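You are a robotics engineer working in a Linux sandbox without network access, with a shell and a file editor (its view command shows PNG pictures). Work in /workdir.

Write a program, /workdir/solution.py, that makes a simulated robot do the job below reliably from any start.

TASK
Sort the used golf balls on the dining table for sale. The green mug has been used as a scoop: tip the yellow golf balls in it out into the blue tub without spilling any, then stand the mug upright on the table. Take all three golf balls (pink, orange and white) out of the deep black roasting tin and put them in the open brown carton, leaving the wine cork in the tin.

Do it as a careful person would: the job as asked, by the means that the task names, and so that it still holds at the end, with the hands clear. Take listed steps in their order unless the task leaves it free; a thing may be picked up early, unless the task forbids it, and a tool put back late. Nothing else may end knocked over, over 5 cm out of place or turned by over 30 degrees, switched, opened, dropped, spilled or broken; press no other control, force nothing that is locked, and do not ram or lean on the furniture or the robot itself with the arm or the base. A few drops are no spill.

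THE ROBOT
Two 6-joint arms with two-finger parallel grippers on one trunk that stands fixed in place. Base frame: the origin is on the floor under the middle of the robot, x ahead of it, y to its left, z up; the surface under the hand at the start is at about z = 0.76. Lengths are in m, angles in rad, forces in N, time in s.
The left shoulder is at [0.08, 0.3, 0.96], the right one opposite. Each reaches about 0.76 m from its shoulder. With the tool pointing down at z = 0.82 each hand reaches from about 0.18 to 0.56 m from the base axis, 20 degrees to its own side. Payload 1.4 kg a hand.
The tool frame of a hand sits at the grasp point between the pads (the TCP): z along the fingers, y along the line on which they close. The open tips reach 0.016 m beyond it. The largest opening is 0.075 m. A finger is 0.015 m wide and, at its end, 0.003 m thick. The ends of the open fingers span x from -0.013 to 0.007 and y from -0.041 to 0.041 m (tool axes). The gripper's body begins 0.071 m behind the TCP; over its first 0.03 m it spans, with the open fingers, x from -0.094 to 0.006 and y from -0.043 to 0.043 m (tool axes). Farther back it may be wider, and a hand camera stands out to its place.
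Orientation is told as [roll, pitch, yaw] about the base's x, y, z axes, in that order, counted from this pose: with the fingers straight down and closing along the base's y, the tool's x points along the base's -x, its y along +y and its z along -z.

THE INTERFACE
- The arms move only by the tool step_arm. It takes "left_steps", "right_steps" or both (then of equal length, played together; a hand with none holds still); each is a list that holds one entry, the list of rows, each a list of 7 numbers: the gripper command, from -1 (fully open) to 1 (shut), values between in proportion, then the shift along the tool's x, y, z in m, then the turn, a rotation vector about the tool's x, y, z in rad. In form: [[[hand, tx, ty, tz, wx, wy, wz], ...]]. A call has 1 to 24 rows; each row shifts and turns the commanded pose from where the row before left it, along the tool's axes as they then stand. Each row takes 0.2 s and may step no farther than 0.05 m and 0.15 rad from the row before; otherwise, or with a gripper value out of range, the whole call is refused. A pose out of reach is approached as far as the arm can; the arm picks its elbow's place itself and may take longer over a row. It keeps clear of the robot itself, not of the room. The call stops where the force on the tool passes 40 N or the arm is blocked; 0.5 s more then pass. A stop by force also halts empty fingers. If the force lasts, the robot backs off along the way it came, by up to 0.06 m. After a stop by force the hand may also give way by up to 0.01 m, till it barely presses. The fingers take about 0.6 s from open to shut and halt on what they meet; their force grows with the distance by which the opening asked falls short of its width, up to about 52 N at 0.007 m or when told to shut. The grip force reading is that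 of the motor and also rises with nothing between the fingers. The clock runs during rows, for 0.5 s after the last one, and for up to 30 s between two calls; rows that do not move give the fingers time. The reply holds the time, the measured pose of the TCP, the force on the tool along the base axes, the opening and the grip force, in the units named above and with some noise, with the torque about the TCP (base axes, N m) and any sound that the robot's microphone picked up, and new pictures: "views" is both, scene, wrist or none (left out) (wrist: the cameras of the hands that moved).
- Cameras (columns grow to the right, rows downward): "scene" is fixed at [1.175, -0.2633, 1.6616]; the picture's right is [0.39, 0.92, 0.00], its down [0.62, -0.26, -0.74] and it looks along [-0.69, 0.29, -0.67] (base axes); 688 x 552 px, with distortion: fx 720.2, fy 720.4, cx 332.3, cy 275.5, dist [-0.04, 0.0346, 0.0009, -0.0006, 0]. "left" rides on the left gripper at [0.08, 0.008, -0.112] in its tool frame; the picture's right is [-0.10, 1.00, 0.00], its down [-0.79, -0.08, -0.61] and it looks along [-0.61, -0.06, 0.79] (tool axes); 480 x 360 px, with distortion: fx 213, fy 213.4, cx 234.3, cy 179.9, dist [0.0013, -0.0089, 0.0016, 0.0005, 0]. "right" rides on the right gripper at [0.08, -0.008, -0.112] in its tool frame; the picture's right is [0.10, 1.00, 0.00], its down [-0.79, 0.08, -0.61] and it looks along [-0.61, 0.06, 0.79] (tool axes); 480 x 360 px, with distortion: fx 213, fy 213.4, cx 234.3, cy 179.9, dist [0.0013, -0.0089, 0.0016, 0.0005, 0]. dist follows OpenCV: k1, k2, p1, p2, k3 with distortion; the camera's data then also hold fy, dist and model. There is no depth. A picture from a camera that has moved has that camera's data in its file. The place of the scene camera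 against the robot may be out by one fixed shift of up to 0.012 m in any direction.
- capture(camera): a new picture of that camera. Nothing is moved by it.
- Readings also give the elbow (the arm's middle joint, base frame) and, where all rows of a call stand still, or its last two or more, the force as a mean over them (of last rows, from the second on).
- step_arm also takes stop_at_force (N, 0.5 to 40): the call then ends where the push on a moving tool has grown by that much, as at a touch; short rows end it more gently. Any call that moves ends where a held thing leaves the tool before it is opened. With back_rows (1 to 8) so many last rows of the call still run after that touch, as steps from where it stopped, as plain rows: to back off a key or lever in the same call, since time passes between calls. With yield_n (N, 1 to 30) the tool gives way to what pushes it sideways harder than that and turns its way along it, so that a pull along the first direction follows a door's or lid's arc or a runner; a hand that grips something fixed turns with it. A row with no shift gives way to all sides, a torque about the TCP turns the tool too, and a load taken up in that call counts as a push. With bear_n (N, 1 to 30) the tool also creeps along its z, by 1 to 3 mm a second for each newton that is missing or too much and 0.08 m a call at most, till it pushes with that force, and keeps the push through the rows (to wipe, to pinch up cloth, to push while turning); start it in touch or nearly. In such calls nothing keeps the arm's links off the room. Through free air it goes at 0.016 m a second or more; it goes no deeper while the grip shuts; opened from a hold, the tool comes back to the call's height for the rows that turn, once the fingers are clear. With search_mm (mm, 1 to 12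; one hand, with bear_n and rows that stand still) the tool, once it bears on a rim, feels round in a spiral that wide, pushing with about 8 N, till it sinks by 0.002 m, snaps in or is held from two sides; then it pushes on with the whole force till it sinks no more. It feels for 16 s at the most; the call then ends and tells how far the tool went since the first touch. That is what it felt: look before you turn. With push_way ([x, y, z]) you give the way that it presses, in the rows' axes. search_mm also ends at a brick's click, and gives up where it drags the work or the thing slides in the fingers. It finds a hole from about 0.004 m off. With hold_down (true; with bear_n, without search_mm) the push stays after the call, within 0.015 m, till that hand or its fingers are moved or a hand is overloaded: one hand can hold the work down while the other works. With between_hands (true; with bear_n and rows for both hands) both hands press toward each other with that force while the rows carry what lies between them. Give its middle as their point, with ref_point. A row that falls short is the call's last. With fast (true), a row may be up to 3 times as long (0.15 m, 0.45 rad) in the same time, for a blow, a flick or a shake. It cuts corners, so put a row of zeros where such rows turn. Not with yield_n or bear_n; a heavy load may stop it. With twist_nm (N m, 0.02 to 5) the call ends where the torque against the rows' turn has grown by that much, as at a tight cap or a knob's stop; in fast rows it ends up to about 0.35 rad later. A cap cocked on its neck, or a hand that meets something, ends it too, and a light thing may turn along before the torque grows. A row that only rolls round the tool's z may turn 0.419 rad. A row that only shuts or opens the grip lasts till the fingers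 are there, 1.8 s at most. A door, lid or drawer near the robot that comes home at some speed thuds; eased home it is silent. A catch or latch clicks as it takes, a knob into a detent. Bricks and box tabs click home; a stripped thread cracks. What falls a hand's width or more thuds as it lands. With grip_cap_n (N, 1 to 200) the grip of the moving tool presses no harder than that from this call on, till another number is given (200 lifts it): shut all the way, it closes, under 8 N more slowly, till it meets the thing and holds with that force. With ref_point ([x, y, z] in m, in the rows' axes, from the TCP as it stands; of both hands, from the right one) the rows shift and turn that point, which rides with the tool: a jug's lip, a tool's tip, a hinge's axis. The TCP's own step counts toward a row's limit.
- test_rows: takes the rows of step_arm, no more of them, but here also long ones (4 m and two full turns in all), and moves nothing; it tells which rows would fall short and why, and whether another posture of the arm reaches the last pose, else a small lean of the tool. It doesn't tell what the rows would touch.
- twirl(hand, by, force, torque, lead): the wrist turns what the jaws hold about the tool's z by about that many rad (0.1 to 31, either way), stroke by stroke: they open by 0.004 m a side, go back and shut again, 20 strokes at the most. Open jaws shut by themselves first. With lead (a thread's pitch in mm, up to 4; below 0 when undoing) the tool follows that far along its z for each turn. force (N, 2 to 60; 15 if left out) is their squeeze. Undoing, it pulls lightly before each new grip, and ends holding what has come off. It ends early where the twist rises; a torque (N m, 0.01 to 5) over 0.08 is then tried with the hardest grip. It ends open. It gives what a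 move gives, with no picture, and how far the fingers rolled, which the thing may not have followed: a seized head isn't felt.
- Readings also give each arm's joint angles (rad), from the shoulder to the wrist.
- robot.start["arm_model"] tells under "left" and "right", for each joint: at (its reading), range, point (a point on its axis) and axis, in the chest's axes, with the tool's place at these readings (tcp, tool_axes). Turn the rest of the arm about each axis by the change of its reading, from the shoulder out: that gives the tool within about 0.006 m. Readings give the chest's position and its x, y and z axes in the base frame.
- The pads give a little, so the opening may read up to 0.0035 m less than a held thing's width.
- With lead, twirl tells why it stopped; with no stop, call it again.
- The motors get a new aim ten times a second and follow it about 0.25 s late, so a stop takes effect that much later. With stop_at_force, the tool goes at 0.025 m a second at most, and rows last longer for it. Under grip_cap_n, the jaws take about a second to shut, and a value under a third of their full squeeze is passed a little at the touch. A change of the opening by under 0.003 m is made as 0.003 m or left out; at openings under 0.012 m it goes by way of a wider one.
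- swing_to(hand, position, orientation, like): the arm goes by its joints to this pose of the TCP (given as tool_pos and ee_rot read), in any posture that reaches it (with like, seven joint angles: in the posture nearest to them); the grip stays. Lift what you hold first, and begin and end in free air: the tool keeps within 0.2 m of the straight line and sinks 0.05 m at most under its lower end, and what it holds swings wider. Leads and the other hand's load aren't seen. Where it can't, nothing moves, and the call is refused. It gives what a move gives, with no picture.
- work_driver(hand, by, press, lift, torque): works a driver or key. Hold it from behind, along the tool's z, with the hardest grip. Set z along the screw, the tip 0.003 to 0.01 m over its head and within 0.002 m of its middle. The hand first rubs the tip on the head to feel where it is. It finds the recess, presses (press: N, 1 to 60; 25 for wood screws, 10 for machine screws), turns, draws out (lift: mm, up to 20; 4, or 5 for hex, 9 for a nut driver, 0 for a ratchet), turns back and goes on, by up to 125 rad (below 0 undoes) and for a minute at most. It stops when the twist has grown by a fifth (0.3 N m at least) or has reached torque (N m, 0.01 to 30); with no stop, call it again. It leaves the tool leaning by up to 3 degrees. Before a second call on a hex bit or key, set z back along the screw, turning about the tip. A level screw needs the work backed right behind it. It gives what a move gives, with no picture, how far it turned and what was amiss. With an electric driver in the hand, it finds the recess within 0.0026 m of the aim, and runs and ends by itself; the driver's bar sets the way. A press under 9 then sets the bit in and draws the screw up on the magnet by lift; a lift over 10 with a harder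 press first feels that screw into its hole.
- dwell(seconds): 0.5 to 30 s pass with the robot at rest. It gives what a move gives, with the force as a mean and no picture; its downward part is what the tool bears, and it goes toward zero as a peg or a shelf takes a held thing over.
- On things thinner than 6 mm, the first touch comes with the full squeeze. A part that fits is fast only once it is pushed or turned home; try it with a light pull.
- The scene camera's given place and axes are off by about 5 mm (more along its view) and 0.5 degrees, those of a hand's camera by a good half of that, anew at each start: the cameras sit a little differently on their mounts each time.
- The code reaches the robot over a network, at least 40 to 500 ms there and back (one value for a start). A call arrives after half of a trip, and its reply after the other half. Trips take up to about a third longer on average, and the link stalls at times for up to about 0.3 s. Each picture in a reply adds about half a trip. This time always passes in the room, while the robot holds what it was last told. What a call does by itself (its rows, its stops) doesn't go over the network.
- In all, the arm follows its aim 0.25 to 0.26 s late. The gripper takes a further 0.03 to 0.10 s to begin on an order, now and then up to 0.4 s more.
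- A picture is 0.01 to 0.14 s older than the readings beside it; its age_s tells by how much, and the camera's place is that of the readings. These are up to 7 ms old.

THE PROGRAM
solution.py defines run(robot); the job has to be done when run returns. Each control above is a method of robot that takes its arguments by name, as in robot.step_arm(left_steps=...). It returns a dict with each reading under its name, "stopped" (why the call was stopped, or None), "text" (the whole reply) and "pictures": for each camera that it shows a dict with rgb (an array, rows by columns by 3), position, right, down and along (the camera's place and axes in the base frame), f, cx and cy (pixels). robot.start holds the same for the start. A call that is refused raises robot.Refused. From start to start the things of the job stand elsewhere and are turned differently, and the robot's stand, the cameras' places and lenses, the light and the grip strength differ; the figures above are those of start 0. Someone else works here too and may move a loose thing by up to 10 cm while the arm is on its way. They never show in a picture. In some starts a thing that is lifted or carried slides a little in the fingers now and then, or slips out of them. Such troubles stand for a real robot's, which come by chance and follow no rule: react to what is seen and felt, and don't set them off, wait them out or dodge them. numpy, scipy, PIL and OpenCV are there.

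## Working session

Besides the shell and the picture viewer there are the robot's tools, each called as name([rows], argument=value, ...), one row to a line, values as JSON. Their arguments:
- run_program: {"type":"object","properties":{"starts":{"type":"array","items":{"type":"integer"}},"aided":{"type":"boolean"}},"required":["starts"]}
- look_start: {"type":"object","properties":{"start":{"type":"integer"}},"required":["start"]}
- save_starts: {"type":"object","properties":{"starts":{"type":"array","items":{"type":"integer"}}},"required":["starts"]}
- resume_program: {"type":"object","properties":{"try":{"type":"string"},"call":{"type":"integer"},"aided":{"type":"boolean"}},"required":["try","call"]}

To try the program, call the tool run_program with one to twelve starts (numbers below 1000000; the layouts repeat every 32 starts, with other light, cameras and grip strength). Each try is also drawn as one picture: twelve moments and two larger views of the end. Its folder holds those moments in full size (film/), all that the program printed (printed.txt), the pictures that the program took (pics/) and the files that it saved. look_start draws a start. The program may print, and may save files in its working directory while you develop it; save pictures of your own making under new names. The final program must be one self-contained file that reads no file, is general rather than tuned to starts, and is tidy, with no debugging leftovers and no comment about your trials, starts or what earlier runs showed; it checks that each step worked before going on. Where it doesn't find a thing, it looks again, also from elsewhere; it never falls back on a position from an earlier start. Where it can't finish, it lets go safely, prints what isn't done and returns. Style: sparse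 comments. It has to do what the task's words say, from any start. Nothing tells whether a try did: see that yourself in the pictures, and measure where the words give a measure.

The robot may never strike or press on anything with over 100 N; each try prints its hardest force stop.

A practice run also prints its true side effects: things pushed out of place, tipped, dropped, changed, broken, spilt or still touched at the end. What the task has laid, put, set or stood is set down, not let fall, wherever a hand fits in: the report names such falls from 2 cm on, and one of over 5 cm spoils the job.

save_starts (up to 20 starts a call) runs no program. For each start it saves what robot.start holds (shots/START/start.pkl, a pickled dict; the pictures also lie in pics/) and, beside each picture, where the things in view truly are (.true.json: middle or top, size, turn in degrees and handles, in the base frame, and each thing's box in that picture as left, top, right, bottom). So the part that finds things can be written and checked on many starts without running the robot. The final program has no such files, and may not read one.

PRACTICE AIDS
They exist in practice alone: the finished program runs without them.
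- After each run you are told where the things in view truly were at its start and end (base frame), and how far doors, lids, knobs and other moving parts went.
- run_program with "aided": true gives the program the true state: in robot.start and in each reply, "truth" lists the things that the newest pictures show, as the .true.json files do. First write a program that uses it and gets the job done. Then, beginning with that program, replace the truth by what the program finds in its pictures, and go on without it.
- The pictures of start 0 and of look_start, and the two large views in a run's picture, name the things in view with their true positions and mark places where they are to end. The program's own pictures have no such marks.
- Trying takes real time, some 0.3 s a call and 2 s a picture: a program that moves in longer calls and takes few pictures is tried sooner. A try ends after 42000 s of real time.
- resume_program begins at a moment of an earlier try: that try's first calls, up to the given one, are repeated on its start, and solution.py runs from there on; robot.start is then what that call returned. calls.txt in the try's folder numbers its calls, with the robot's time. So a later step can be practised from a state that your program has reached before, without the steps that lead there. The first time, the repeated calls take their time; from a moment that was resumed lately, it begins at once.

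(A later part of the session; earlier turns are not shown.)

View /workdir/runs/032_start2049/film.png

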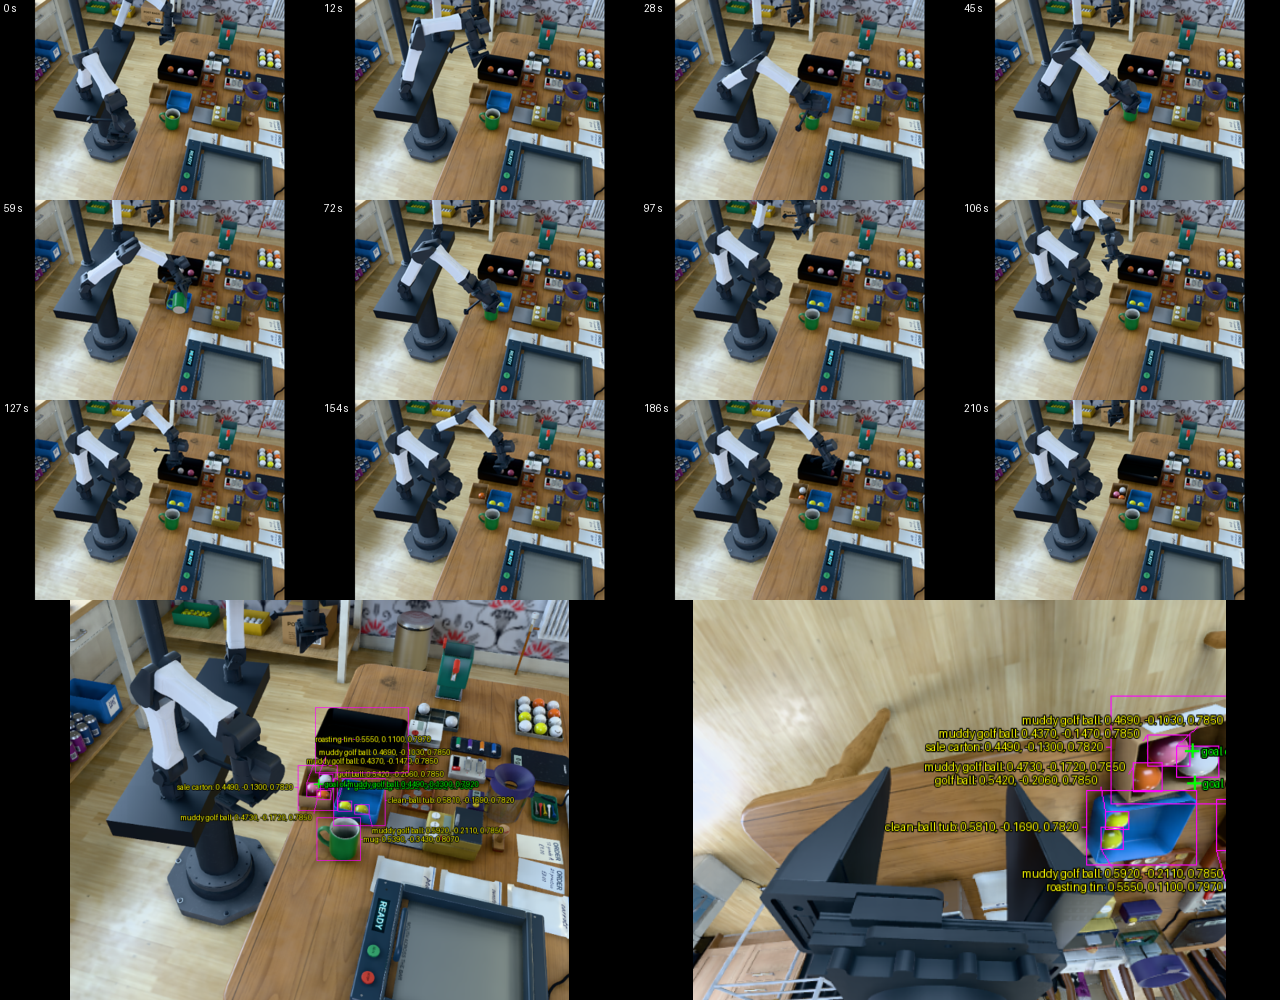

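run_program(starts=[4096,4097,4098,4099,4100,4101,4102,4103,4104,4105,4106,4107])

```text
start 4096: the program ran to its end; ended at 203 s after 111 calls; force stops 0; side effects: none; picture: runs/033_start4096/film.png
truly, at the start (base frame, m): mug middle [0.522, -0.235, 0.807], turned 180.0 degrees; clean-ball tub middle [0.572, 0.028, 0.782], turned 173.0 degrees; golf ball middle [0.537, -0.248, 0.822], turned 21.0 degrees; dining table top [0.496, 0.015, 0.76], turned -90.0 degrees; muddy golf ball middle [0.426, 0.215, 0.785], turned -90.0 degrees; sale carton middle [0.421, -0.065, 0.782], turned -90.0 degrees; muddy golf ball middle [0.566, 0.215, 0.785], turned -90.0 degrees; muddy golf ball middle [0.496, 0.215, 0.785], turned -90.0 degrees; roasting tin middle [0.493, 0.215, 0.797], turned -90.0 degrees; wine cork middle [0.606, 0.15, 0.786], turned -90.0 degrees; monoxide detector test button middle [0.666, 0.301, 0.797], slid to -0.0 (shut 0.0, open 0.003); monoxide detector middle [0.699, 0.33, 0.777], turned -90.0 degrees; battery tester middle [0.691, 0.184, 0.777], turned -90.0 degrees; food pouch middle [0.715, -0.295, 0.767]; monoxide detector battery flap middle [0.726, 0.33, 0.798], turned to -0.0 degrees (shut 0.0, open 120.0); muddy golf ball middle [0.68, 0.471, 0.784], turned -5.0 degrees
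truly, at the end (base frame, m): mug middle [0.52, -0.24, 0.807], turned -176.0 degrees; clean-ball tub middle [0.571, 0.031, 0.782], turned 173.0 degrees; muddy golf ball middle [0.573, 0.051, 0.785], turned -164.0 degrees; golf ball middle [0.536, 0.076, 0.785], turned -1.0 degrees; dining table top [0.496, 0.015, 0.76], turned -90.0 degrees; muddy golf ball middle [0.442, -0.019, 0.785], turned -96.0 degrees; sale carton middle [0.421, -0.065, 0.782], turned -90.0 degrees; muddy golf ball middle [0.404, -0.043, 0.785], turned -81.0 degrees; muddy golf ball middle [0.438, -0.089, 0.785], turned -95.0 degrees; roasting tin middle [0.493, 0.215, 0.797], turned -90.0 degrees; monoxide detector test button middle [0.666, 0.301, 0.797], slid to -0.0 (shut 0.0, open 0.003); wine cork middle [0.606, 0.15, 0.786], turned -90.0 degrees; muddy golf ball middle [0.68, 0.471, 0.784], turned -5.0 degrees
truly, parts that move: monoxide detector test button slides from 0 (shut) to 3 (open) mm: -0 at the start, -0 to -0 on the way, -0 at the end; monoxide detector battery flap turns from 0 (shut) to 120 (open) degrees: -0 at the start, -0 to -0 on the way, -0 at the end; vacuum sealer start button slides from 0 (shut) to 3 (open) mm: -0 at the start, -0 to -0 on the way, -0 at the end; label printer balls button slides from 0 (shut) to 3 (open) mm: -0 at the start, -0 to -0 on the way, -0 at the end; label printer wine button slides from 0 (shut) to 3 (open) mm: -0 at the start, -0 to -0 on the way, -0 at the end; label printer power switch turns from -9 (shut) to 9 (open) degrees: -9 at the start, -9 to -9 on the way, -9 at the end; label printer freezer button slides from 0 (shut) to 3 (open) mm: -0 at the start, -0 to -0 on the way, -0 at the end; battery tester contact slider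 slides from 0 (shut) to 10 (open) mm: 0 at the start, 0 to 0 on the way, 0 at the end
Done.

start 4097: the program ran to its end; ended at 244 s after 134 calls; force stops 0; side effects: none; picture: runs/033_start4097/film.png
truly, at the start (base frame, m): mug middle [0.541, -0.341, 0.807], turned 174.0 degrees; clean-ball tub middle [0.58, -0.174, 0.782], turned -96.0 degrees; golf ball middle [0.554, -0.355, 0.822], turned 15.0 degrees; dining table top [0.538, -0.089, 0.76], turned -96.0 degrees; muddy golf ball middle [0.489, 0.117, 0.785], turned -96.0 degrees; sale carton middle [0.449, -0.13, 0.782], turned -90.0 degrees; muddy golf ball middle [0.628, 0.103, 0.785], turned -96.0 degrees; muddy golf ball middle [0.558, 0.11, 0.785], turned -96.0 degrees; roasting tin middle [0.555, 0.11, 0.797], turned -96.0 degrees; monoxide detector test button middle [0.736, 0.178, 0.797], slid to -0.0 (shut 0.0, open 0.003); vacuum sealer start button middle [0.662, -0.694, 0.882], slid to -0.0 (shut 0.0, open 0.003); muddy golf ball middle [0.765, 0.346, 0.784], turned -10.0 degrees; wine cork middle [0.661, 0.034, 0.786], turned -96.0 degrees; monoxide detector middle [0.771, 0.204, 0.777], turned -96.0 degrees; vacuum sealer stop button middle [0.656, -0.754, 0.882], slid to -0.0 (shut 0.0, open 0.003); monoxide detector battery flap middle [0.798, 0.202, 0.798], turned to -0.0 degrees (shut 0.0, open 120.0)
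truly, at the end (base frame, m): mug middle [0.536, -0.344, 0.807], turned 178.0 degrees; clean-ball tub middle [0.581, -0.169, 0.782], turned -96.0 degrees; muddy golf ball middle [0.588, -0.21, 0.785], turned -85.0 degrees; golf ball middle [0.548, -0.171, 0.785], turned -92.0 degrees; dining table top [0.538, -0.089, 0.76], turned -96.0 degrees; muddy golf ball middle [0.474, -0.093, 0.785], turned -76.0 degrees; sale carton middle [0.448, -0.128, 0.782], turned -91.0 degrees; muddy golf ball middle [0.431, -0.119, 0.785], turned -80.0 degrees; muddy golf ball middle [0.47, -0.152, 0.785], turned -93.0 degrees; roasting tin middle [0.555, 0.11, 0.797], turned -96.0 degrees
truly, parts that move: monoxide detector test button slides from 0 (shut) to 3 (open) mm: -0 at the start, -0 to -0 on the way, -0 at the end; vacuum sealer start button slides from 0 (shut) to 3 (open) mm: -0 at the start, -0 to -0 on the way, -0 at the end; vacuum sealer stop button slides from 0 (shut) to 3 (open) mm: -0 at the start, -0 to -0 on the way, -0 at the end; monoxide detector battery flap turns from 0 (shut) to 120 (open) degrees: -0 at the start, -0 to -0 on the way, -0 at the end; label printer balls button slides from 0 (shut) to 3 (open) mm: -0 at the start, -0 to -0 on the way, -0 at the end; label printer wine button slides from 0 (shut) to 3 (open) mm: -0 at the start, -0 to -0 on the way, -0 at the end; label printer freezer button slides from 0 (shut) to 3 (open) mm: -0 at the start, -0 to -0 on the way, -0 at the end; label printer power switch turns from -9 (shut) to 9 (open) degrees: -9 at the start, -9 to -9 on the way, -9 at the end
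Done.

start 4098: the program ran to its end; ended at 228 s after 126 calls; force stops 0; side effects: none; picture: runs/033_start4098/film.png
truly, at the start (base frame, m): mug middle [0.586, -0.249, 0.807], turned -179.0 degrees; clean-ball tub middle [0.619, -0.077, 0.782], turned -94.0 degrees; golf ball middle [0.601, -0.262, 0.822], turned 22.0 degrees; dining table top [0.555, 0.0, 0.76], turned -89.0 degrees; muddy golf ball middle [0.481, 0.199, 0.785], turned -89.0 degrees; sale carton middle [0.481, -0.081, 0.782], turned -89.0 degrees; muddy golf ball middle [0.621, 0.201, 0.785], turned -89.0 degrees; muddy golf ball middle [0.551, 0.2, 0.785], turned -89.0 degrees; roasting tin middle [0.548, 0.2, 0.797], turned -89.0 degrees; wine cork middle [0.662, 0.137, 0.786], turned -89.0 degrees; monoxide detector test button middle [0.72, 0.289, 0.797], slid to -0.0 (shut 0.0, open 0.003); monoxide detector middle [0.752, 0.319, 0.777], turned -89.0 degrees; muddy golf ball middle [0.73, 0.459, 0.784], turned -4.0 degrees; battery tester middle [0.747, 0.172, 0.777], turned -89.0 degrees; monoxide detector battery flap middle [0.779, 0.319, 0.798], turned to -0.0 degrees (shut 0.0, open 120.0); food pouch middle [0.78, -0.306, 0.767]
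truly, at the end (base frame, m): mug middle [0.587, -0.254, 0.807], turned -176.0 degrees; clean-ball tub middle [0.619, -0.074, 0.782], turned -94.0 degrees; muddy golf ball middle [0.627, -0.077, 0.785], turned -107.0 degrees; golf ball middle [0.581, -0.054, 0.785], turned -154.0 degrees; dining table top [0.555, 0.0, 0.76], turned -89.0 degrees; muddy golf ball middle [0.505, -0.105, 0.785], turned -105.0 degrees; sale carton middle [0.481, -0.081, 0.782], turned -89.0 degrees; muddy golf ball middle [0.465, -0.083, 0.785], turned -78.0 degrees; muddy golf ball middle [0.502, -0.052, 0.785], turned -72.0 degrees; roasting tin middle [0.548, 0.2, 0.797], turned -89.0 degrees
truly, parts that move: monoxide detector test button slides from 0 (shut) to 3 (open) mm: -0 at the start, -0 to -0 on the way, -0 at the end; monoxide detector battery flap turns from 0 (shut) to 120 (open) degrees: -0 at the start, -0 to -0 on the way, -0 at the end; vacuum sealer start button slides from 0 (shut) to 3 (open) mm: -0 at the start, -0 to -0 on the way, -0 at the end; label printer freezer button slides from 0 (shut) to 3 (open) mm: -0 at the start, -0 to -0 on the way, -0 at the end; label printer wine button slides from 0 (shut) to 3 (open) mm: -0 at the start, -0 to -0 on the way, -0 at the end; label printer balls button slides from 0 (shut) to 3 (open) mm: -0 at the start, -0 to -0 on the way, -0 at the end; label printer power switch turns from -9 (shut) to 9 (open) degrees: -9 at the start, -9 to -9 on the way, -9 at the end; battery tester contact slider slides from 0 (shut) to 10 (open) mm: 0 at the start, 0 to 0 on the way, 0 at the end
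Done.

start 4099: the program ran to its end; ended at 185 s after 116 calls; force stops 0; side effects: none; picture: runs/033_start4099/film.png
truly, at the start (base frame, m): mug middle [0.563, -0.233, 0.807], turned 178.0 degrees; clean-ball tub middle [0.603, -0.043, 0.782], turned 1.0 degrees; muddy golf ball middle [0.584, -0.221, 0.788], turned -79.0 degrees; golf ball middle [0.577, -0.246, 0.822], turned 19.0 degrees; dining table top [0.544, 0.018, 0.76], turned -92.0 degrees; muddy golf ball middle [0.481, 0.22, 0.785], turned -92.0 degrees; sale carton middle [0.466, -0.059, 0.782], turned -92.0 degrees; muddy golf ball middle [0.621, 0.215, 0.785], turned -92.0 degrees; muddy golf ball middle [0.551, 0.218, 0.785], turned -92.0 degrees; roasting tin middle [0.548, 0.218, 0.797], turned -92.0 degrees; wine cork middle [0.659, 0.149, 0.786], turned -92.0 degrees; monoxide detector test button middle [0.724, 0.298, 0.797], slid to -0.0 (shut 0.0, open 0.003); monoxide detector middle [0.757, 0.326, 0.777], turned -92.0 degrees; food pouch middle [0.753, -0.299, 0.767]; battery tester middle [0.745, 0.18, 0.777], turned -92.0 degrees; muddy golf ball middle [0.743, 0.467, 0.784], turned -7.0 degrees
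truly, at the end (base frame, m): mug middle [0.562, -0.236, 0.807], turned -179.0 degrees; clean-ball tub middle [0.602, -0.04, 0.782], turned 1.0 degrees; muddy golf ball middle [0.61, -0.038, 0.785], turned -48.0 degrees; golf ball middle [0.561, 0.0, 0.785], turned -95.0 degrees; dining table top [0.544, 0.018, 0.76], turned -92.0 degrees; muddy golf ball middle [0.484, -0.084, 0.785], turned -111.0 degrees; sale carton middle [0.466, -0.059, 0.782], turned -92.0 degrees; muddy golf ball middle [0.451, -0.038, 0.785], turned -84.0 degrees; muddy golf ball middle [0.493, -0.03, 0.785], turned -77.0 degrees; roasting tin middle [0.548, 0.218, 0.797], turned -92.0 degrees
truly, parts that move: monoxide detector test button slides from 0 (shut) to 3 (open) mm: -0 at the start, -0 to -0 on the way, -0 at the end; vacuum sealer start button slides from 0 (shut) to 3 (open) mm: -0 at the start, -0 to -0 on the way, -0 at the end; label printer balls button slides from 0 (shut) to 3 (open) mm: -0 at the start, -0 to -0 on the way, -0 at the end; label printer wine button slides from 0 (shut) to 3 (open) mm: -0 at the start, -0 to -0 on the way, -0 at the end; label printer freezer button slides from 0 (shut) to 3 (open) mm: -0 at the start, -0 to -0 on the way, -0 at the end; label printer power switch turns from -9 (shut) to 9 (open) degrees: -9 at the start, -9 to -9 on the way, -9 at the end; battery tester contact slider slides from 0 (shut) to 10 (open) mm: 0 at the start, 0 to 0 on the way, 0 at the end; monoxide detector battery flap turns from 0 (shut) to 120 (open) degrees: -0 at the start, -0 to -0 on the way, -0 at the end
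Done.

start 4100: the program ran to its end; ended at 224 s after 113 calls; force stops 0; side effects: none; picture: runs/033_start4100/film.png
truly, at the start (base frame, m): mug middle [0.531, -0.239, 0.807], turned -177.0 degrees; clean-ball tub middle [0.556, -0.112, 0.782], turned 7.0 degrees; muddy golf ball middle [0.551, -0.225, 0.788], turned -74.0 degrees; golf ball middle [0.547, -0.251, 0.822], turned 24.0 degrees; dining table top [0.491, 0.01, 0.76], turned -87.0 degrees; muddy golf ball middle [0.41, 0.205, 0.785], turned -87.0 degrees; sale carton middle [0.42, -0.074, 0.782], turned -87.0 degrees; muddy golf ball middle [0.55, 0.213, 0.785], turned -87.0 degrees; muddy golf ball middle [0.48, 0.209, 0.785], turned -87.0 degrees; roasting tin middle [0.477, 0.209, 0.797], turned -87.0 degrees; monoxide detector test button middle [0.645, 0.304, 0.797], slid to -0.0 (shut 0.0, open 0.003); wine cork middle [0.593, 0.15, 0.786], turned -87.0 degrees; monoxide detector middle [0.676, 0.335, 0.777], turned -87.0 degrees; monoxide detector battery flap middle [0.703, 0.336, 0.798], turned to -0.0 degrees (shut 0.0, open 120.0); battery tester middle [0.676, 0.189, 0.777], turned -87.0 degrees; muddy golf ball middle [0.649, 0.475, 0.784], turned -2.0 degrees
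truly, at the end (base frame, m): mug middle [0.529, -0.243, 0.807], turned -173.0 degrees; clean-ball tub middle [0.556, -0.109, 0.782], turned 7.0 degrees; muddy golf ball middle [0.565, -0.122, 0.785], turned -108.0 degrees; golf ball middle [0.559, -0.068, 0.785], turned -108.0 degrees; dining table top [0.491, 0.01, 0.76], turned -87.0 degrees; muddy golf ball middle [0.437, -0.116, 0.785], turned -91.0 degrees; sale carton middle [0.42, -0.074, 0.782], turned -87.0 degrees; muddy golf ball middle [0.401, -0.064, 0.785], turned -78.0 degrees; muddy golf ball middle [0.441, -0.045, 0.785], turned -88.0 degrees; roasting tin middle [0.477, 0.209, 0.797], turned -87.0 degrees; monoxide detector test button middle [0.645, 0.304, 0.797], slid to -0.0 (shut 0.0, open 0.003); muddy golf ball middle [0.649, 0.475, 0.784], turned -2.0 degrees; monoxide detector middle [0.676, 0.335, 0.777], turned -87.0 degrees; wine cork middle [0.593, 0.15, 0.786], turned -87.0 degrees
truly, parts that move: monoxide detector test button slides from 0 (shut) to 3 (open) mm: -0 at the start, -0 to -0 on the way, -0 at the end; monoxide detector battery flap turns from 0 (shut) to 120 (open) degrees: -0 at the start, -0 to -0 on the way, -0 at the end; vacuum sealer start button slides from 0 (shut) to 3 (open) mm: -0 at the start, -0 to -0 on the way, -0 at the end; label printer balls button slides from 0 (shut) to 3 (open) mm: -0 at the start, -0 to -0 on the way, -0 at the end; label printer wine button slides from 0 (shut) to 3 (open) mm: -0 at the start, -0 to -0 on the way, -0 at the end; label printer freezer button slides from 0 (shut) to 3 (open) mm: -0 at the start, -0 to -0 on the way, -0 at the end; label printer power switch turns from -9 (shut) to 9 (open) degrees: -9 at the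 start, -9 to -9 on the way, -9 at the end; battery tester contact slider slides from 0 (shut) to 10 (open) mm: 0 at the start, 0 to 0 on the way, 0 at the end
Done.

start 4101: the program ran to its end; ended at 228 s after 124 calls; force stops 0; side effects: none; picture: runs/033_start4101/film.png
truly, at the start (base frame, m): mug middle [0.53, -0.248, 0.807], turned 178.0 degrees; clean-ball tub middle [0.584, 0.012, 0.782], turned -177.0 degrees; muddy golf ball middle [0.552, -0.236, 0.788], turned -79.0 degrees; golf ball middle [0.545, -0.261, 0.822], turned 19.0 degrees; dining table top [0.511, 0.003, 0.76], turned -92.0 degrees; muddy golf ball middle [0.447, 0.205, 0.785], turned -92.0 degrees; sale carton middle [0.434, -0.075, 0.782], turned -92.0 degrees; muddy golf ball middle [0.587, 0.201, 0.785], turned -92.0 degrees; muddy golf ball middle [0.517, 0.203, 0.785], turned -92.0 degrees; roasting tin middle [0.514, 0.203, 0.797], turned -92.0 degrees; wine cork middle [0.625, 0.134, 0.786], turned -92.0 degrees; monoxide detector test button middle [0.69, 0.283, 0.797], slid to -0.0 (shut 0.0, open 0.003); monoxide detector middle [0.723, 0.311, 0.777], turned -92.0 degrees; food pouch middle [0.721, -0.314, 0.767]; battery tester middle [0.711, 0.166, 0.777], turned -92.0 degrees; muddy golf ball middle [0.708, 0.453, 0.784], turned -6.0 degrees
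truly, at the end (base frame, m): mug middle [0.526, -0.252, 0.807], turned -178.0 degrees; clean-ball tub middle [0.583, 0.017, 0.782], turned -178.0 degrees; muddy golf ball middle [0.624, -0.02, 0.785], turned -92.0 degrees; golf ball middle [0.56, -0.021, 0.785], turned -68.0 degrees; dining table top [0.511, 0.003, 0.76], turned -92.0 degrees; muddy golf ball middle [0.449, -0.121, 0.785], turned -117.0 degrees; sale carton middle [0.434, -0.075, 0.782], turned -92.0 degrees; muddy golf ball middle [0.418, -0.055, 0.785], turned -84.0 degrees; muddy golf ball middle [0.46, -0.048, 0.785], turned -93.0 degrees; roasting tin middle [0.514, 0.203, 0.797], turned -92.0 degrees; monoxide detector test button middle [0.69, 0.283, 0.797], slid to -0.0 (shut 0.0, open 0.003); vacuum sealer start button middle [0.675, -0.593, 0.882], slid to -0.0 (shut 0.0, open 0.003); wine cork middle [0.625, 0.134, 0.786], turned -92.0 degrees; muddy golf ball middle [0.708, 0.453, 0.784], turned -6.0 degrees
truly, parts that move: monoxide detector test button slides from 0 (shut) to 3 (open) mm: -0 at the start, -0 to -0 on the way, -0 at the end; vacuum sealer start button slides from 0 (shut) to 3 (open) mm: -0 at the start, -0 to -0 on the way, -0 at the end; label printer balls button slides from 0 (shut) to 3 (open) mm: -0 at the start, -0 to -0 on the way, -0 at the end; label printer wine button slides from 0 (shut) to 3 (open) mm: -0 at the start, -0 to -0 on the way, -0 at the end; label printer power switch turns from -9 (shut) to 9 (open) degrees: -9 at the start, -9 to -9 on the way, -9 at the end; label printer freezer button slides from 0 (shut) to 3 (open) mm: -0 at the start, -0 to -0 on the way, -0 at the end; battery tester contact slider slides from 0 (shut) to 10 (open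) mm: 0 at the start, 0 to 0 on the way, 0 at the end; monoxide detector battery flap turns from 0 (shut) to 120 (open) degrees: -0 at the start, -0 to -0 on the way, -0 at the end
Done.

start 4102: the program ran to its end; ended at 194 s after 115 calls; force stops 0; side effects: none; picture: runs/033_start4102/film.png
truly, at the start (base frame, m): mug middle [0.504, -0.33, 0.807], turned 174.0 degrees; clean-ball tub middle [0.555, -0.135, 0.782], turned 89.0 degrees; muddy golf ball middle [0.526, -0.32, 0.788], turned -83.0 degrees; golf ball middle [0.518, -0.345, 0.822], turned 15.0 degrees; dining table top [0.502, -0.079, 0.76], turned -96.0 degrees; muddy golf ball middle [0.453, 0.127, 0.785], turned -96.0 degrees; sale carton middle [0.42, -0.151, 0.782], turned -96.0 degrees; muddy golf ball middle [0.592, 0.113, 0.785], turned -96.0 degrees; muddy golf ball middle [0.522, 0.12, 0.785], turned -96.0 degrees; roasting tin middle [0.519, 0.121, 0.797], turned -96.0 degrees; monoxide detector test button middle [0.7, 0.189, 0.797], slid to -0.0 (shut 0.0, open 0.003); vacuum sealer start button middle [0.624, -0.684, 0.882], slid to -0.0 (shut 0.0, open 0.003); muddy golf ball middle [0.73, 0.357, 0.784], turned -10.0 degrees; monoxide detector middle [0.735, 0.215, 0.777], turned -96.0 degrees; wine cork middle [0.625, 0.045, 0.786], turned -96.0 degrees; vacuum sealer stop button middle [0.618, -0.744, 0.882], slid to -0.0 (shut 0.0, open 0.003)
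truly, at the end (base frame, m): mug middle [0.501, -0.333, 0.807], turned 178.0 degrees; clean-ball tub middle [0.555, -0.13, 0.782], turned 89.0 degrees; muddy golf ball middle [0.563, -0.171, 0.785], turned -104.0 degrees; golf ball middle [0.52, -0.144, 0.785], turned -153.0 degrees; dining table top [0.502, -0.079, 0.76], turned -96.0 degrees; muddy golf ball middle [0.438, -0.198, 0.785], turned -115.0 degrees; sale carton middle [0.42, -0.151, 0.782], turned -96.0 degrees; muddy golf ball middle [0.41, -0.163, 0.785], turned -85.0 degrees; muddy golf ball middle [0.445, -0.126, 0.785], turned -93.0 degrees; roasting tin middle [0.519, 0.121, 0.797], turned -96.0 degrees; food pouch middle [0.69, -0.409, 0.767]; vacuum sealer start button middle [0.624, -0.684, 0.882], slid to -0.0 (shut 0.0, open 0.003)
truly, parts that move: monoxide detector test button slides from 0 (shut) to 3 (open) mm: -0 at the start, -0 to -0 on the way, -0 at the end; vacuum sealer start button slides from 0 (shut) to 3 (open) mm: -0 at the start, -0 to -0 on the way, -0 at the end; vacuum sealer stop button slides from 0 (shut) to 3 (open) mm: -0 at the start, -0 to -0 on the way, -0 at the end; label printer balls button slides from 0 (shut) to 3 (open) mm: -0 at the start, -0 to -0 on the way, -0 at the end; label printer wine button slides from 0 (shut) to 3 (open) mm: -0 at the start, -0 to -0 on the way, -0 at the end; label printer power switch turns from -9 (shut) to 9 (open) degrees: -9 at the start, -9 to -9 on the way, -9 at the end; label printer freezer button slides from 0 (shut) to 3 (open) mm: -0 at the start, -0 to -0 on the way, -0 at the end; battery tester contact slider slides from 0 (shut) to 10 (open) mm: 0 at the start, 0 to 0 on the way, 0 at the end
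Done.

start 4103: the program ran to its end; ended at 233 s after 112 calls; force stops 0; side effects: none; picture: runs/033_start4103/film.png
truly, at the start (base frame, m): mug middle [0.523, -0.205, 0.807], turned 179.0 degrees; clean-ball tub middle [0.575, 0.056, 0.782], turned -2.0 degrees; golf ball middle [0.538, -0.219, 0.822], turned 19.0 degrees; dining table top [0.502, 0.045, 0.76], turned -91.0 degrees; muddy golf ball middle [0.437, 0.247, 0.785], turned -91.0 degrees; sale carton middle [0.425, -0.033, 0.782], turned -91.0 degrees; muddy golf ball middle [0.577, 0.243, 0.785], turned -91.0 degrees; muddy golf ball middle [0.507, 0.245, 0.785], turned -91.0 degrees; roasting tin middle [0.504, 0.245, 0.797], turned -91.0 degrees; wine cork middle [0.615, 0.177, 0.786], turned -91.0 degrees; monoxide detector test button middle [0.679, 0.327, 0.797], slid to -0.0 (shut 0.0, open 0.003); monoxide detector middle [0.712, 0.355, 0.777], turned -91.0 degrees; food pouch middle [0.714, -0.27, 0.767]; battery tester middle [0.701, 0.209, 0.777], turned -91.0 degrees; battery tester contact slider middle [0.718, 0.174, 0.801], slid to 0.0 (shut 0.0, open 0.01); monoxide detector battery flap middle [0.739, 0.354, 0.798], turned to -0.0 degrees (shut 0.0, open 120.0)
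truly, at the end (base frame, m): mug middle [0.52, -0.209, 0.807], turned -179.0 degrees; clean-ball tub middle [0.573, 0.063, 0.782], turned -2.0 degrees; muddy golf ball middle [0.612, 0.023, 0.785], turned -123.0 degrees; golf ball middle [0.543, 0.025, 0.785], turned -105.0 degrees; dining table top [0.502, 0.045, 0.76], turned -91.0 degrees; muddy golf ball middle [0.444, -0.079, 0.785], turned -93.0 degrees; sale carton middle [0.425, -0.033, 0.782], turned -91.0 degrees; muddy golf ball middle [0.41, -0.053, 0.785], turned -87.0 degrees; muddy golf ball middle [0.444, -0.008, 0.785], turned -95.0 degrees; roasting tin middle [0.504, 0.245, 0.797], turned -91.0 degrees; wine cork middle [0.615, 0.177, 0.786], turned -91.0 degrees; monoxide detector test button middle [0.679, 0.327, 0.797], slid to -0.0 (shut 0.0, open 0.003); monoxide detector middle [0.712, 0.355, 0.777], turned -91.0 degrees; muddy golf ball middle [0.696, 0.496, 0.784], turned -6.0 degrees
truly, parts that move: monoxide detector test button slides from 0 (shut) to 3 (open) mm: -0 at the start, -0 to -0 on the way, -0 at the end; battery tester contact slider slides from 0 (shut) to 10 (open) mm: 0 at the start, 0 to 0 on the way, 0 at the end; monoxide detector battery flap turns from 0 (shut) to 120 (open) degrees: -0 at the start, -0 to -0 on the way, -0 at the end; vacuum sealer start button slides from 0 (shut) to 3 (open) mm: -0 at the start, -0 to -0 on the way, -0 at the end; label printer balls button slides from 0 (shut) to 3 (open) mm: -0 at the start, -0 to -0 on the way, -0 at the end; label printer wine button slides from 0 (shut) to 3 (open) mm: -0 at the start, -0 to -0 on the way, -0 at the end; label printer freezer button slides from 0 (shut) to 3 (open) mm: -0 at the start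, -0 to -0 on the way, -0 at the end; label printer power switch turns from -9 (shut) to 9 (open) degrees: -9 at the start, -9 to -9 on the way, -9 at the end
Done.

start 4104: the program ran to its end; ended at 221 s after 116 calls; force stops 0; side effects: none; picture: runs/033_start4104/film.png
truly, at the start (base frame, m): mug middle [0.559, -0.201, 0.807], turned -178.0 degrees; clean-ball tub middle [0.586, 0.047, 0.782], turned 97.0 degrees; muddy golf ball middle [0.579, -0.188, 0.788], turned -75.0 degrees; golf ball middle [0.574, -0.213, 0.822], turned 22.0 degrees; dining table top [0.524, 0.048, 0.76], turned -88.0 degrees; muddy golf ball middle [0.448, 0.246, 0.785], turned -88.0 degrees; sale carton middle [0.452, -0.034, 0.782], turned -88.0 degrees; muddy golf ball middle [0.588, 0.251, 0.785], turned -88.0 degrees; muddy golf ball middle [0.518, 0.248, 0.785], turned -88.0 degrees; roasting tin middle [0.515, 0.248, 0.797], turned -88.0 degrees; wine cork middle [0.63, 0.187, 0.786], turned -88.0 degrees; monoxide detector test button middle [0.685, 0.34, 0.797], slid to -0.0 (shut 0.0, open 0.003); monoxide detector middle [0.716, 0.37, 0.777], turned -88.0 degrees; battery tester middle [0.714, 0.223, 0.777], turned -88.0 degrees; monoxide detector battery flap middle [0.743, 0.371, 0.798], turned to -0.0 degrees (shut 0.0, open 120.0); battery tester contact slider middle [0.733, 0.19, 0.801], slid to 0.0 (shut 0.0, open 0.01)
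truly, at the end (base frame, m): mug middle [0.559, -0.205, 0.807], turned -175.0 degrees; clean-ball tub middle [0.582, 0.05, 0.782], turned 97.0 degrees; muddy golf ball middle [0.589, 0.056, 0.785], turned -93.0 degrees; golf ball middle [0.554, 0.088, 0.785], turned -51.0 degrees; dining table top [0.524, 0.048, 0.76], turned -88.0 degrees; muddy golf ball middle [0.478, -0.079, 0.785], turned -123.0 degrees; sale carton middle [0.452, -0.034, 0.782], turned -88.0 degrees; muddy golf ball middle [0.443, -0.053, 0.785], turned -95.0 degrees; muddy golf ball middle [0.472, -0.008, 0.785], turned -74.0 degrees; roasting tin middle [0.515, 0.248, 0.797], turned -88.0 degrees; monoxide detector test button middle [0.685, 0.34, 0.797], slid to -0.0 (shut 0.0, open 0.003); wine cork middle [0.63, 0.187, 0.786], turned -88.0 degrees
truly, parts that move: monoxide detector test button slides from 0 (shut) to 3 (open) mm: -0 at the start, -0 to -0 on the way, -0 at the end; monoxide detector battery flap turns from 0 (shut) to 120 (open) degrees: -0 at the start, -0 to -0 on the way, -0 at the end; battery tester contact slider slides from 0 (shut) to 10 (open) mm: 0 at the start, 0 to 0 on the way, 0 at the end; vacuum sealer start button slides from 0 (shut) to 3 (open) mm: -0 at the start, -0 to -0 on the way, -0 at the end; vacuum sealer stop button slides from 0 (shut) to 3 (open) mm: -0 at the start, -0 to -0 on the way, -0 at the end; label printer balls button slides from 0 (shut) to 3 (open) mm: -0 at the start, -0 to -0 on the way, -0 at the end; label printer wine button slides from 0 (shut) to 3 (open) mm: -0 at the start, -0 to -0 on the way, -0 at the end; label printer power switch turns from -9 (shut) to 9 (open) degrees: -9 at the start, -9 to -9 on the way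, -9 at the end
Done.

start 4105: the program ran to its end; ended at 194 s after 116 calls; force stops 0; side effects: none; picture: runs/033_start4105/film.png
truly, at the start (base frame, m): mug middle [0.537, -0.266, 0.807], turned 174.0 degrees; clean-ball tub middle [0.6, -0.017, 0.782], turned -4.0 degrees; muddy golf ball middle [0.559, -0.256, 0.788], turned -83.0 degrees; golf ball middle [0.55, -0.281, 0.822], turned 15.0 degrees; dining table top [0.536, -0.015, 0.76], turned -96.0 degrees; muddy golf ball middle [0.487, 0.191, 0.785], turned -96.0 degrees; sale carton middle [0.445, -0.075, 0.782], turned -96.0 degrees; muddy golf ball middle [0.626, 0.177, 0.785], turned -96.0 degrees; muddy golf ball middle [0.556, 0.184, 0.785], turned -96.0 degrees; roasting tin middle [0.553, 0.184, 0.797], turned -96.0 degrees; wine cork middle [0.659, 0.108, 0.786], turned -96.0 degrees; food pouch middle [0.722, -0.346, 0.767]; monoxide detector test button middle [0.734, 0.252, 0.797], slid to -0.0 (shut 0.0, open 0.003); monoxide detector middle [0.77, 0.277, 0.777], turned -96.0 degrees; muddy golf ball middle [0.765, 0.42, 0.784], turned -11.0 degrees; battery tester middle [0.747, 0.133, 0.777], turned -96.0 degrees
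truly, at the end (base frame, m): mug middle [0.535, -0.27, 0.807], turned 176.0 degrees; clean-ball tub middle [0.598, -0.011, 0.782], turned -4.0 degrees; muddy golf ball middle [0.636, -0.053, 0.785], turned -115.0 degrees; golf ball middle [0.571, -0.046, 0.785], turned 74.0 degrees; dining table top [0.536, -0.015, 0.76], turned -96.0 degrees; muddy golf ball middle [0.46, -0.122, 0.785], turned -123.0 degrees; sale carton middle [0.445, -0.075, 0.782], turned -96.0 degrees; muddy golf ball middle [0.426, -0.09, 0.785], turned -100.0 degrees; muddy golf ball middle [0.467, -0.051, 0.785], turned -94.0 degrees; roasting tin middle [0.553, 0.184, 0.797], turned -96.0 degrees
truly, parts that move: monoxide detector test button slides from 0 (shut) to 3 (open) mm: -0 at the start, -0 to -0 on the way, -0 at the end; label printer balls button slides from 0 (shut) to 3 (open) mm: -0 at the start, -0 to -0 on the way, -0 at the end; vacuum sealer start button slides from 0 (shut) to 3 (open) mm: -0 at the start, -0 to -0 on the way, -0 at the end; label printer wine button slides from 0 (shut) to 3 (open) mm: -0 at the start, -0 to -0 on the way, -0 at the end; label printer power switch turns from -9 (shut) to 9 (open) degrees: -9 at the start, -9 to -9 on the way, -9 at the end; label printer freezer button slides from 0 (shut) to 3 (open) mm: -0 at the start, -0 to -0 on the way, -0 at the end; battery tester contact slider slides from 0 (shut) to 10 (open) mm: 0 at the start, 0 to 0 on the way, 0 at the end; monoxide detector battery flap turns from 0 (shut) to 120 (open) degrees: -0 at the start, -0 to -0 on the way, -0 at the end
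Done.

start 4106: the program ran to its end; ended at 206 s after 118 calls; force stops 0; side effects: none; picture: runs/033_start4106/film.png
truly, at the start (base frame, m): mug middle [0.578, -0.231, 0.807], turned 179.0 degrees; clean-ball tub middle [0.638, 0.027, 0.782], turned -5.0 degrees; muddy golf ball middle [0.6, -0.219, 0.788], turned -78.0 degrees; golf ball middle [0.593, -0.244, 0.822], turned 20.0 degrees; dining table top [0.554, 0.019, 0.76], turned -91.0 degrees; muddy golf ball middle [0.487, 0.22, 0.785], turned -91.0 degrees; sale carton middle [0.484, -0.084, 0.782], turned -90.0 degrees; muddy golf ball middle [0.627, 0.218, 0.785], turned -91.0 degrees; muddy golf ball middle [0.557, 0.219, 0.785], turned -91.0 degrees; roasting tin middle [0.554, 0.219, 0.797], turned -91.0 degrees; wine cork middle [0.666, 0.153, 0.786], turned -91.0 degrees; monoxide detector test button middle [0.728, 0.303, 0.797], slid to -0.0 (shut 0.0, open 0.003); monoxide detector middle [0.761, 0.332, 0.777], turned -91.0 degrees; battery tester middle [0.752, 0.186, 0.777], turned -91.0 degrees; food pouch middle [0.771, -0.294, 0.767]; muddy golf ball middle [0.743, 0.473, 0.784], turned -5.0 degrees
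truly, at the end (base frame, m): mug middle [0.577, -0.235, 0.807], turned -178.0 degrees; clean-ball tub middle [0.636, 0.03, 0.782], turned -5.0 degrees; muddy golf ball middle [0.599, -0.005, 0.785], turned 61.0 degrees; golf ball middle [0.676, 0.028, 0.785], turned 31.0 degrees; dining table top [0.554, 0.019, 0.76], turned -91.0 degrees; muddy golf ball middle [0.51, -0.129, 0.785], turned -119.0 degrees; sale carton middle [0.484, -0.084, 0.782], turned -90.0 degrees; muddy golf ball middle [0.468, -0.083, 0.785], turned -81.0 degrees; muddy golf ball middle [0.506, -0.06, 0.785], turned -90.0 degrees; roasting tin middle [0.554, 0.219, 0.797], turned -91.0 degrees
truly, parts that move: monoxide detector test button slides from 0 (shut) to 3 (open) mm: -0 at the start, -0 to -0 on the way, -0 at the end; vacuum sealer start button slides from 0 (shut) to 3 (open) mm: -0 at the start, -0 to -0 on the way, -0 at the end; label printer balls button slides from 0 (shut) to 3 (open) mm: -0 at the start, -0 to -0 on the way, -0 at the end; label printer wine button slides from 0 (shut) to 3 (open) mm: -0 at the start, -0 to -0 on the way, -0 at the end; label printer freezer button slides from 0 (shut) to 3 (open) mm: -0 at the start, -0 to -0 on the way, -0 at the end; label printer power switch turns from -9 (shut) to 9 (open) degrees: -9 at the start, -9 to -9 on the way, -9 at the end; battery tester contact slider slides from 0 (shut) to 10 (open) mm: 0 at the start, 0 to 0 on the way, 0 at the end; monoxide detector battery flap turns from 0 (shut) to 120 (open) degrees: -0 at the start, -0 to -0 on the way, -0 at the end
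Done.

start 4107: the program ran to its end; ended at 192 s after 109 calls; force stops 0; side effects: none; picture: runs/033_start4107/film.png
truly, at the start (base frame, m): mug middle [0.58, -0.202, 0.807], turned -175.0 degrees; clean-ball tub middle [0.602, -0.066, 0.782], turned -170.0 degrees; golf ball middle [0.596, -0.214, 0.822], turned 26.0 degrees; dining table top [0.531, 0.045, 0.76], turned -85.0 degrees; muddy golf ball middle [0.443, 0.238, 0.785], turned -85.0 degrees; sale carton middle [0.463, -0.042, 0.782], turned -85.0 degrees; muddy golf ball middle [0.583, 0.25, 0.785], turned -85.0 degrees; muddy golf ball middle [0.513, 0.244, 0.785], turned -85.0 degrees; roasting tin middle [0.51, 0.244, 0.797], turned -85.0 degrees; wine cork middle [0.628, 0.189, 0.786], turned -85.0 degrees; monoxide detector test button middle [0.675, 0.345, 0.797], slid to -0.0 (shut 0.0, open 0.003); monoxide detector middle [0.705, 0.376, 0.777], turned -85.0 degrees; battery tester middle [0.71, 0.23, 0.777], turned -85.0 degrees; monoxide detector battery flap middle [0.731, 0.379, 0.798], turned to -0.0 degrees (shut 0.0, open 120.0); battery tester contact slider middle [0.731, 0.198, 0.801], slid to 0.0 (shut 0.0, open 0.01); muddy golf ball middle [0.673, 0.515, 0.784], turned 0.0 degrees
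truly, at the end (base frame, m): mug middle [0.578, -0.205, 0.807], turned -172.0 degrees; clean-ball tub middle [0.601, -0.063, 0.782], turned -170.0 degrees; muddy golf ball middle [0.605, -0.023, 0.785], turned -67.0 degrees; golf ball middle [0.555, -0.034, 0.785], turned -3.0 degrees; dining table top [0.531, 0.045, 0.76], turned -85.0 degrees; muddy golf ball middle [0.487, -0.064, 0.785], turned -88.0 degrees; sale carton middle [0.463, -0.042, 0.782], turned -85.0 degrees; muddy golf ball middle [0.447, -0.041, 0.785], turned -76.0 degrees; muddy golf ball middle [0.484, -0.011, 0.785], turned -85.0 degrees; roasting tin middle [0.51, 0.244, 0.797], turned -85.0 degrees; monoxide detector test button middle [0.675, 0.345, 0.797], slid to -0.0 (shut 0.0, open 0.003); wine cork middle [0.628, 0.189, 0.786], turned -85.0 degrees; muddy golf ball middle [0.673, 0.515, 0.784], turned 0.0 degrees; monoxide detector middle [0.705, 0.376, 0.777], turned -85.0 degrees
truly, parts that move: monoxide detector test button slides from 0 (shut) to 3 (open) mm: -0 at the start, -0 to -0 on the way, -0 at the end; monoxide detector battery flap turns from 0 (shut) to 120 (open) degrees: -0 at the start, -0 to -0 on the way, -0 at the end; battery tester contact slider slides from 0 (shut) to 10 (open) mm: 0 at the start, 0 to 0 on the way, 0 at the end; vacuum sealer start button slides from 0 (shut) to 3 (open) mm: -0 at the start, -0 to -0 on the way, -0 at the end; label printer wine button slides from 0 (shut) to 3 (open) mm: -0 at the start, -0 to -0 on the way, -0 at the end; label printer balls button slides from 0 (shut) to 3 (open) mm: -0 at the start, -0 to -0 on the way, -0 at the end; label printer freezer button slides from 0 (shut) to 3 (open) mm: -0 at the start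, -0 to -0 on the way, -0 at the end; label printer power switch turns from -9 (shut) to 9 (open) degrees: -9 at the start, -9 to -9 on the way, -9 at the end
Done.
```

```bash
cd /workdir/runs && ls 033_start4097/pics | grep png | tr '\n' ' '; echo; ls 033_start4096/pics | grep png | tr '\n' ' '; echo; cat 033_start4097/calls.txt | awk '{printf "%s:%s:%s ", $1,$2,substr($4,1,4)}'; echo; cat ../dev/t37.py | head -30
```

```text
000_left.png 000_right.png 000_scene.png 006_scene.png 008_right.png 011_right.png 013_right.png 014_scene.png 017_right.png 018_scene.png 021_right.png 023_right.png 026_right.png 032_right.png 034_scene.png 035_right.png 038_right.png 039_scene.png 050_scene.png 051_right.png 053_right.png 063_right.png 067_left.png 068_scene.png 071_left.png 072_scene.png 075_left.png 076_scene.png 078_left.png 081_left.png 083_left.png 090_left.png 093_left.png 099_left.png 106_left.png 108_left.png 111_left.png 115_left.png 123_left.png 129_left.png 131_left.png 136_left.png 140_left.png 143_left.png 151_left.png 158_left.png 160_left.png 
000_left.png 000_right.png 000_scene.png 006_right.png 007_scene.png 009_right.png 010_scene.png 012_right.png 015_right.png 017_right.png 019_right.png 025_right.png 028_scene.png 029_right.png 032_right.png 033_scene.png 044_scene.png 045_right.png 047_right.png 057_right.png 061_left.png 062_scene.png 065_left.png 066_scene.png 069_left.png 070_scene.png 072_left.png 075_left.png 077_left.png 084_left.png 090_left.png 092_left.png 095_left.png 097_left.png 107_left.png 112_left.png 115_left.png 117_left.png 119_left.png 126_left.png 132_left.png 134_left.png 
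1:0.9:swin 2:1.8:swin 3:7.7:step 4:10.4:step 5:10.6:capt 6:14.8:step 7:15.0:capt 8:18.9:step 9:19.2:capt 10:22.5:step 11:22.7:capt 12:23.0:capt 13:28.1:step 14:28.3:capt 15:28.6:capt 16:33.6:step 17:33.8:capt 18:37.9:step 19:38.1:capt 20:40.3:step 21:40.5:capt 22:42.6:step 23:43.6:step 24:44.9:step 25:46.7:step 26:46.8:capt 27:51.5:step 28:51.7:capt 29:52.0:capt 30:57.1:step 31:57.3:capt 32:57.8:capt 33:60.4:step 34:62.5:step 35:64.7:step 36:66.9:step 37:70.2:step 38:75.7:step 39:77.2:step 40:77.4:capt 41:78.8:capt 42:82.3:step 43:82.5:capt 44:84.3:step 45:85.6:step 46:86.9:step 47:88.6:step 48:90.7:step 49:94.2:step 50:94.4:capt 51:97.9:step 52:101.5:step 53:101.6:capt 54:101.9:capt 55:111.7:step 56:111.9:capt 57:112.2:capt 58:118.8:step 59:119.0:capt 60:119.4:capt 61:123.0:step 62:123.1:capt 63:126.2:step 64:126.4:capt 65:128.3:step 66:128.5:capt 67:131.5:step 68:132.4:step 69:134.0:step 70:138.3:step 71:139.4:step 72:139.6:capt 73:143.7:step 74:143.9:capt 75:149.9:step 76:151.0:step 77:152.3:step 78:153.3:step 79:153.6:capt 80:155.6:step 81:157.5:step 82:158.6:step 83:160.5:step 84:162.2:step 85:162.4:capt 86:166.5:step 87:166.7:capt 88:170.4:step 89:170.5:capt 90:172.4:step 91:173.5:step 92:174.6:step 93:174.8:capt 94:177.7:step 95:178.6:step 96:180.1:step 97:184.6:step 98:185.6:step 99:186.8:step 100:186.9:capt 101:188.7:step 102:190.7:step 103:192.3:step 104:194.0:step 105:194.2:capt 106:198.4:step 107:198.6:capt 108:202.6:step 109:203.7:step 110:204.8:step 111:205.0:capt 112:206.8:step 113:207.9:step 114:209.0:step 115:209.2:capt 116:210.4:step 117:211.6:step 118:211.8:capt 119:214.8:step 120:215.8:step 121:217.2:step 122:222.0:step 123:223.1:step 124:224.2:step 125:224.4:capt 126:226.2:step 127:228.1:step 128:229.2:step 129:231.6:step 130:233.3:step 131:233.5:capt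 132:237.2:step 133:237.4:capt 134:244.2:step 
from rp import *
ims=[];labs=[]
for a in sys.argv[1:]:
    d,ids=a.split(':'); ids=list(map(int,ids.split(',')))
    for i,k,v,T in views(load(d)):
        if i in ids: ims.append(v.rgb[:,:,::-1].astype('uint8')); labs.append(f'{d[9:]} {i}')
mont(ims,'m.png',3,620,labs)
```

View /workdir/runs/033_start4097/film.png

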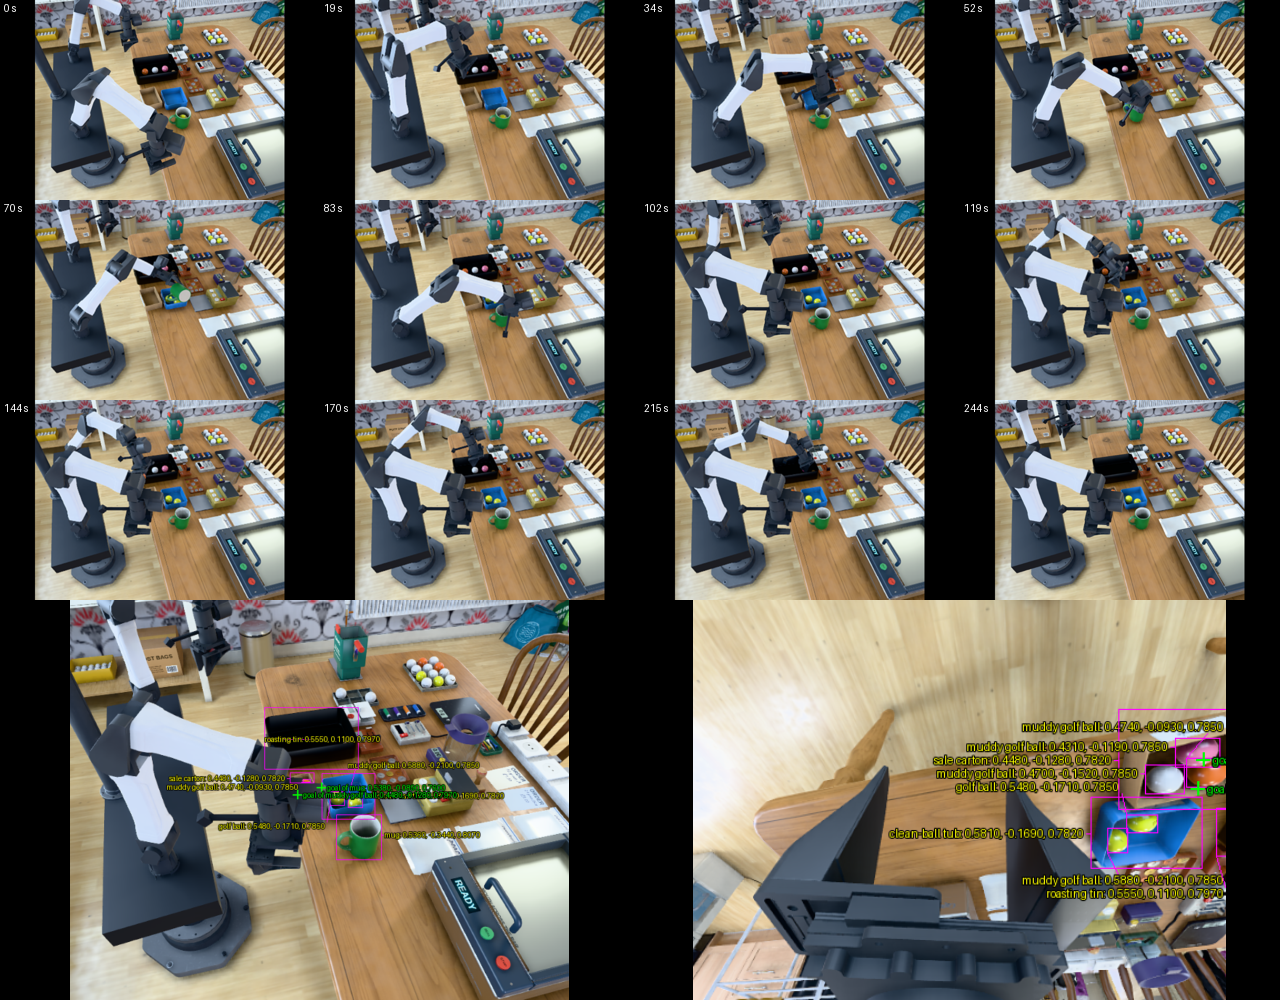

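```bash
cd /workdir/dev && cat > t70.py <<'E'
import sys,glob,json,cv2,numpy as np
ims=[]
for d in sorted(glob.glob(f'/workdir/runs/{sys.argv[1]}_*')):
    fs=sorted(glob.glob(d+'/pics/*_left.png'))
    for f in (fs[int(k)] for k in sys.argv[2:]):
        im=cv2.resize(cv2.imread(f),(400,300))
        cv2.putText(im,d.split('start')[1]+' '+f.split('/')[-1][:3],(4,16),0,0.55,(0,0,255),2); ims.append(im)
while len(ims)%4: ims.append(ims[0]*0)
cv2.imwrite('m.png',np.vstack([np.hstack(ims[i:i+4]) for i in range(0,len(ims),4)]))
E
python t70.py 033 -1
```

```text
(no output)
```

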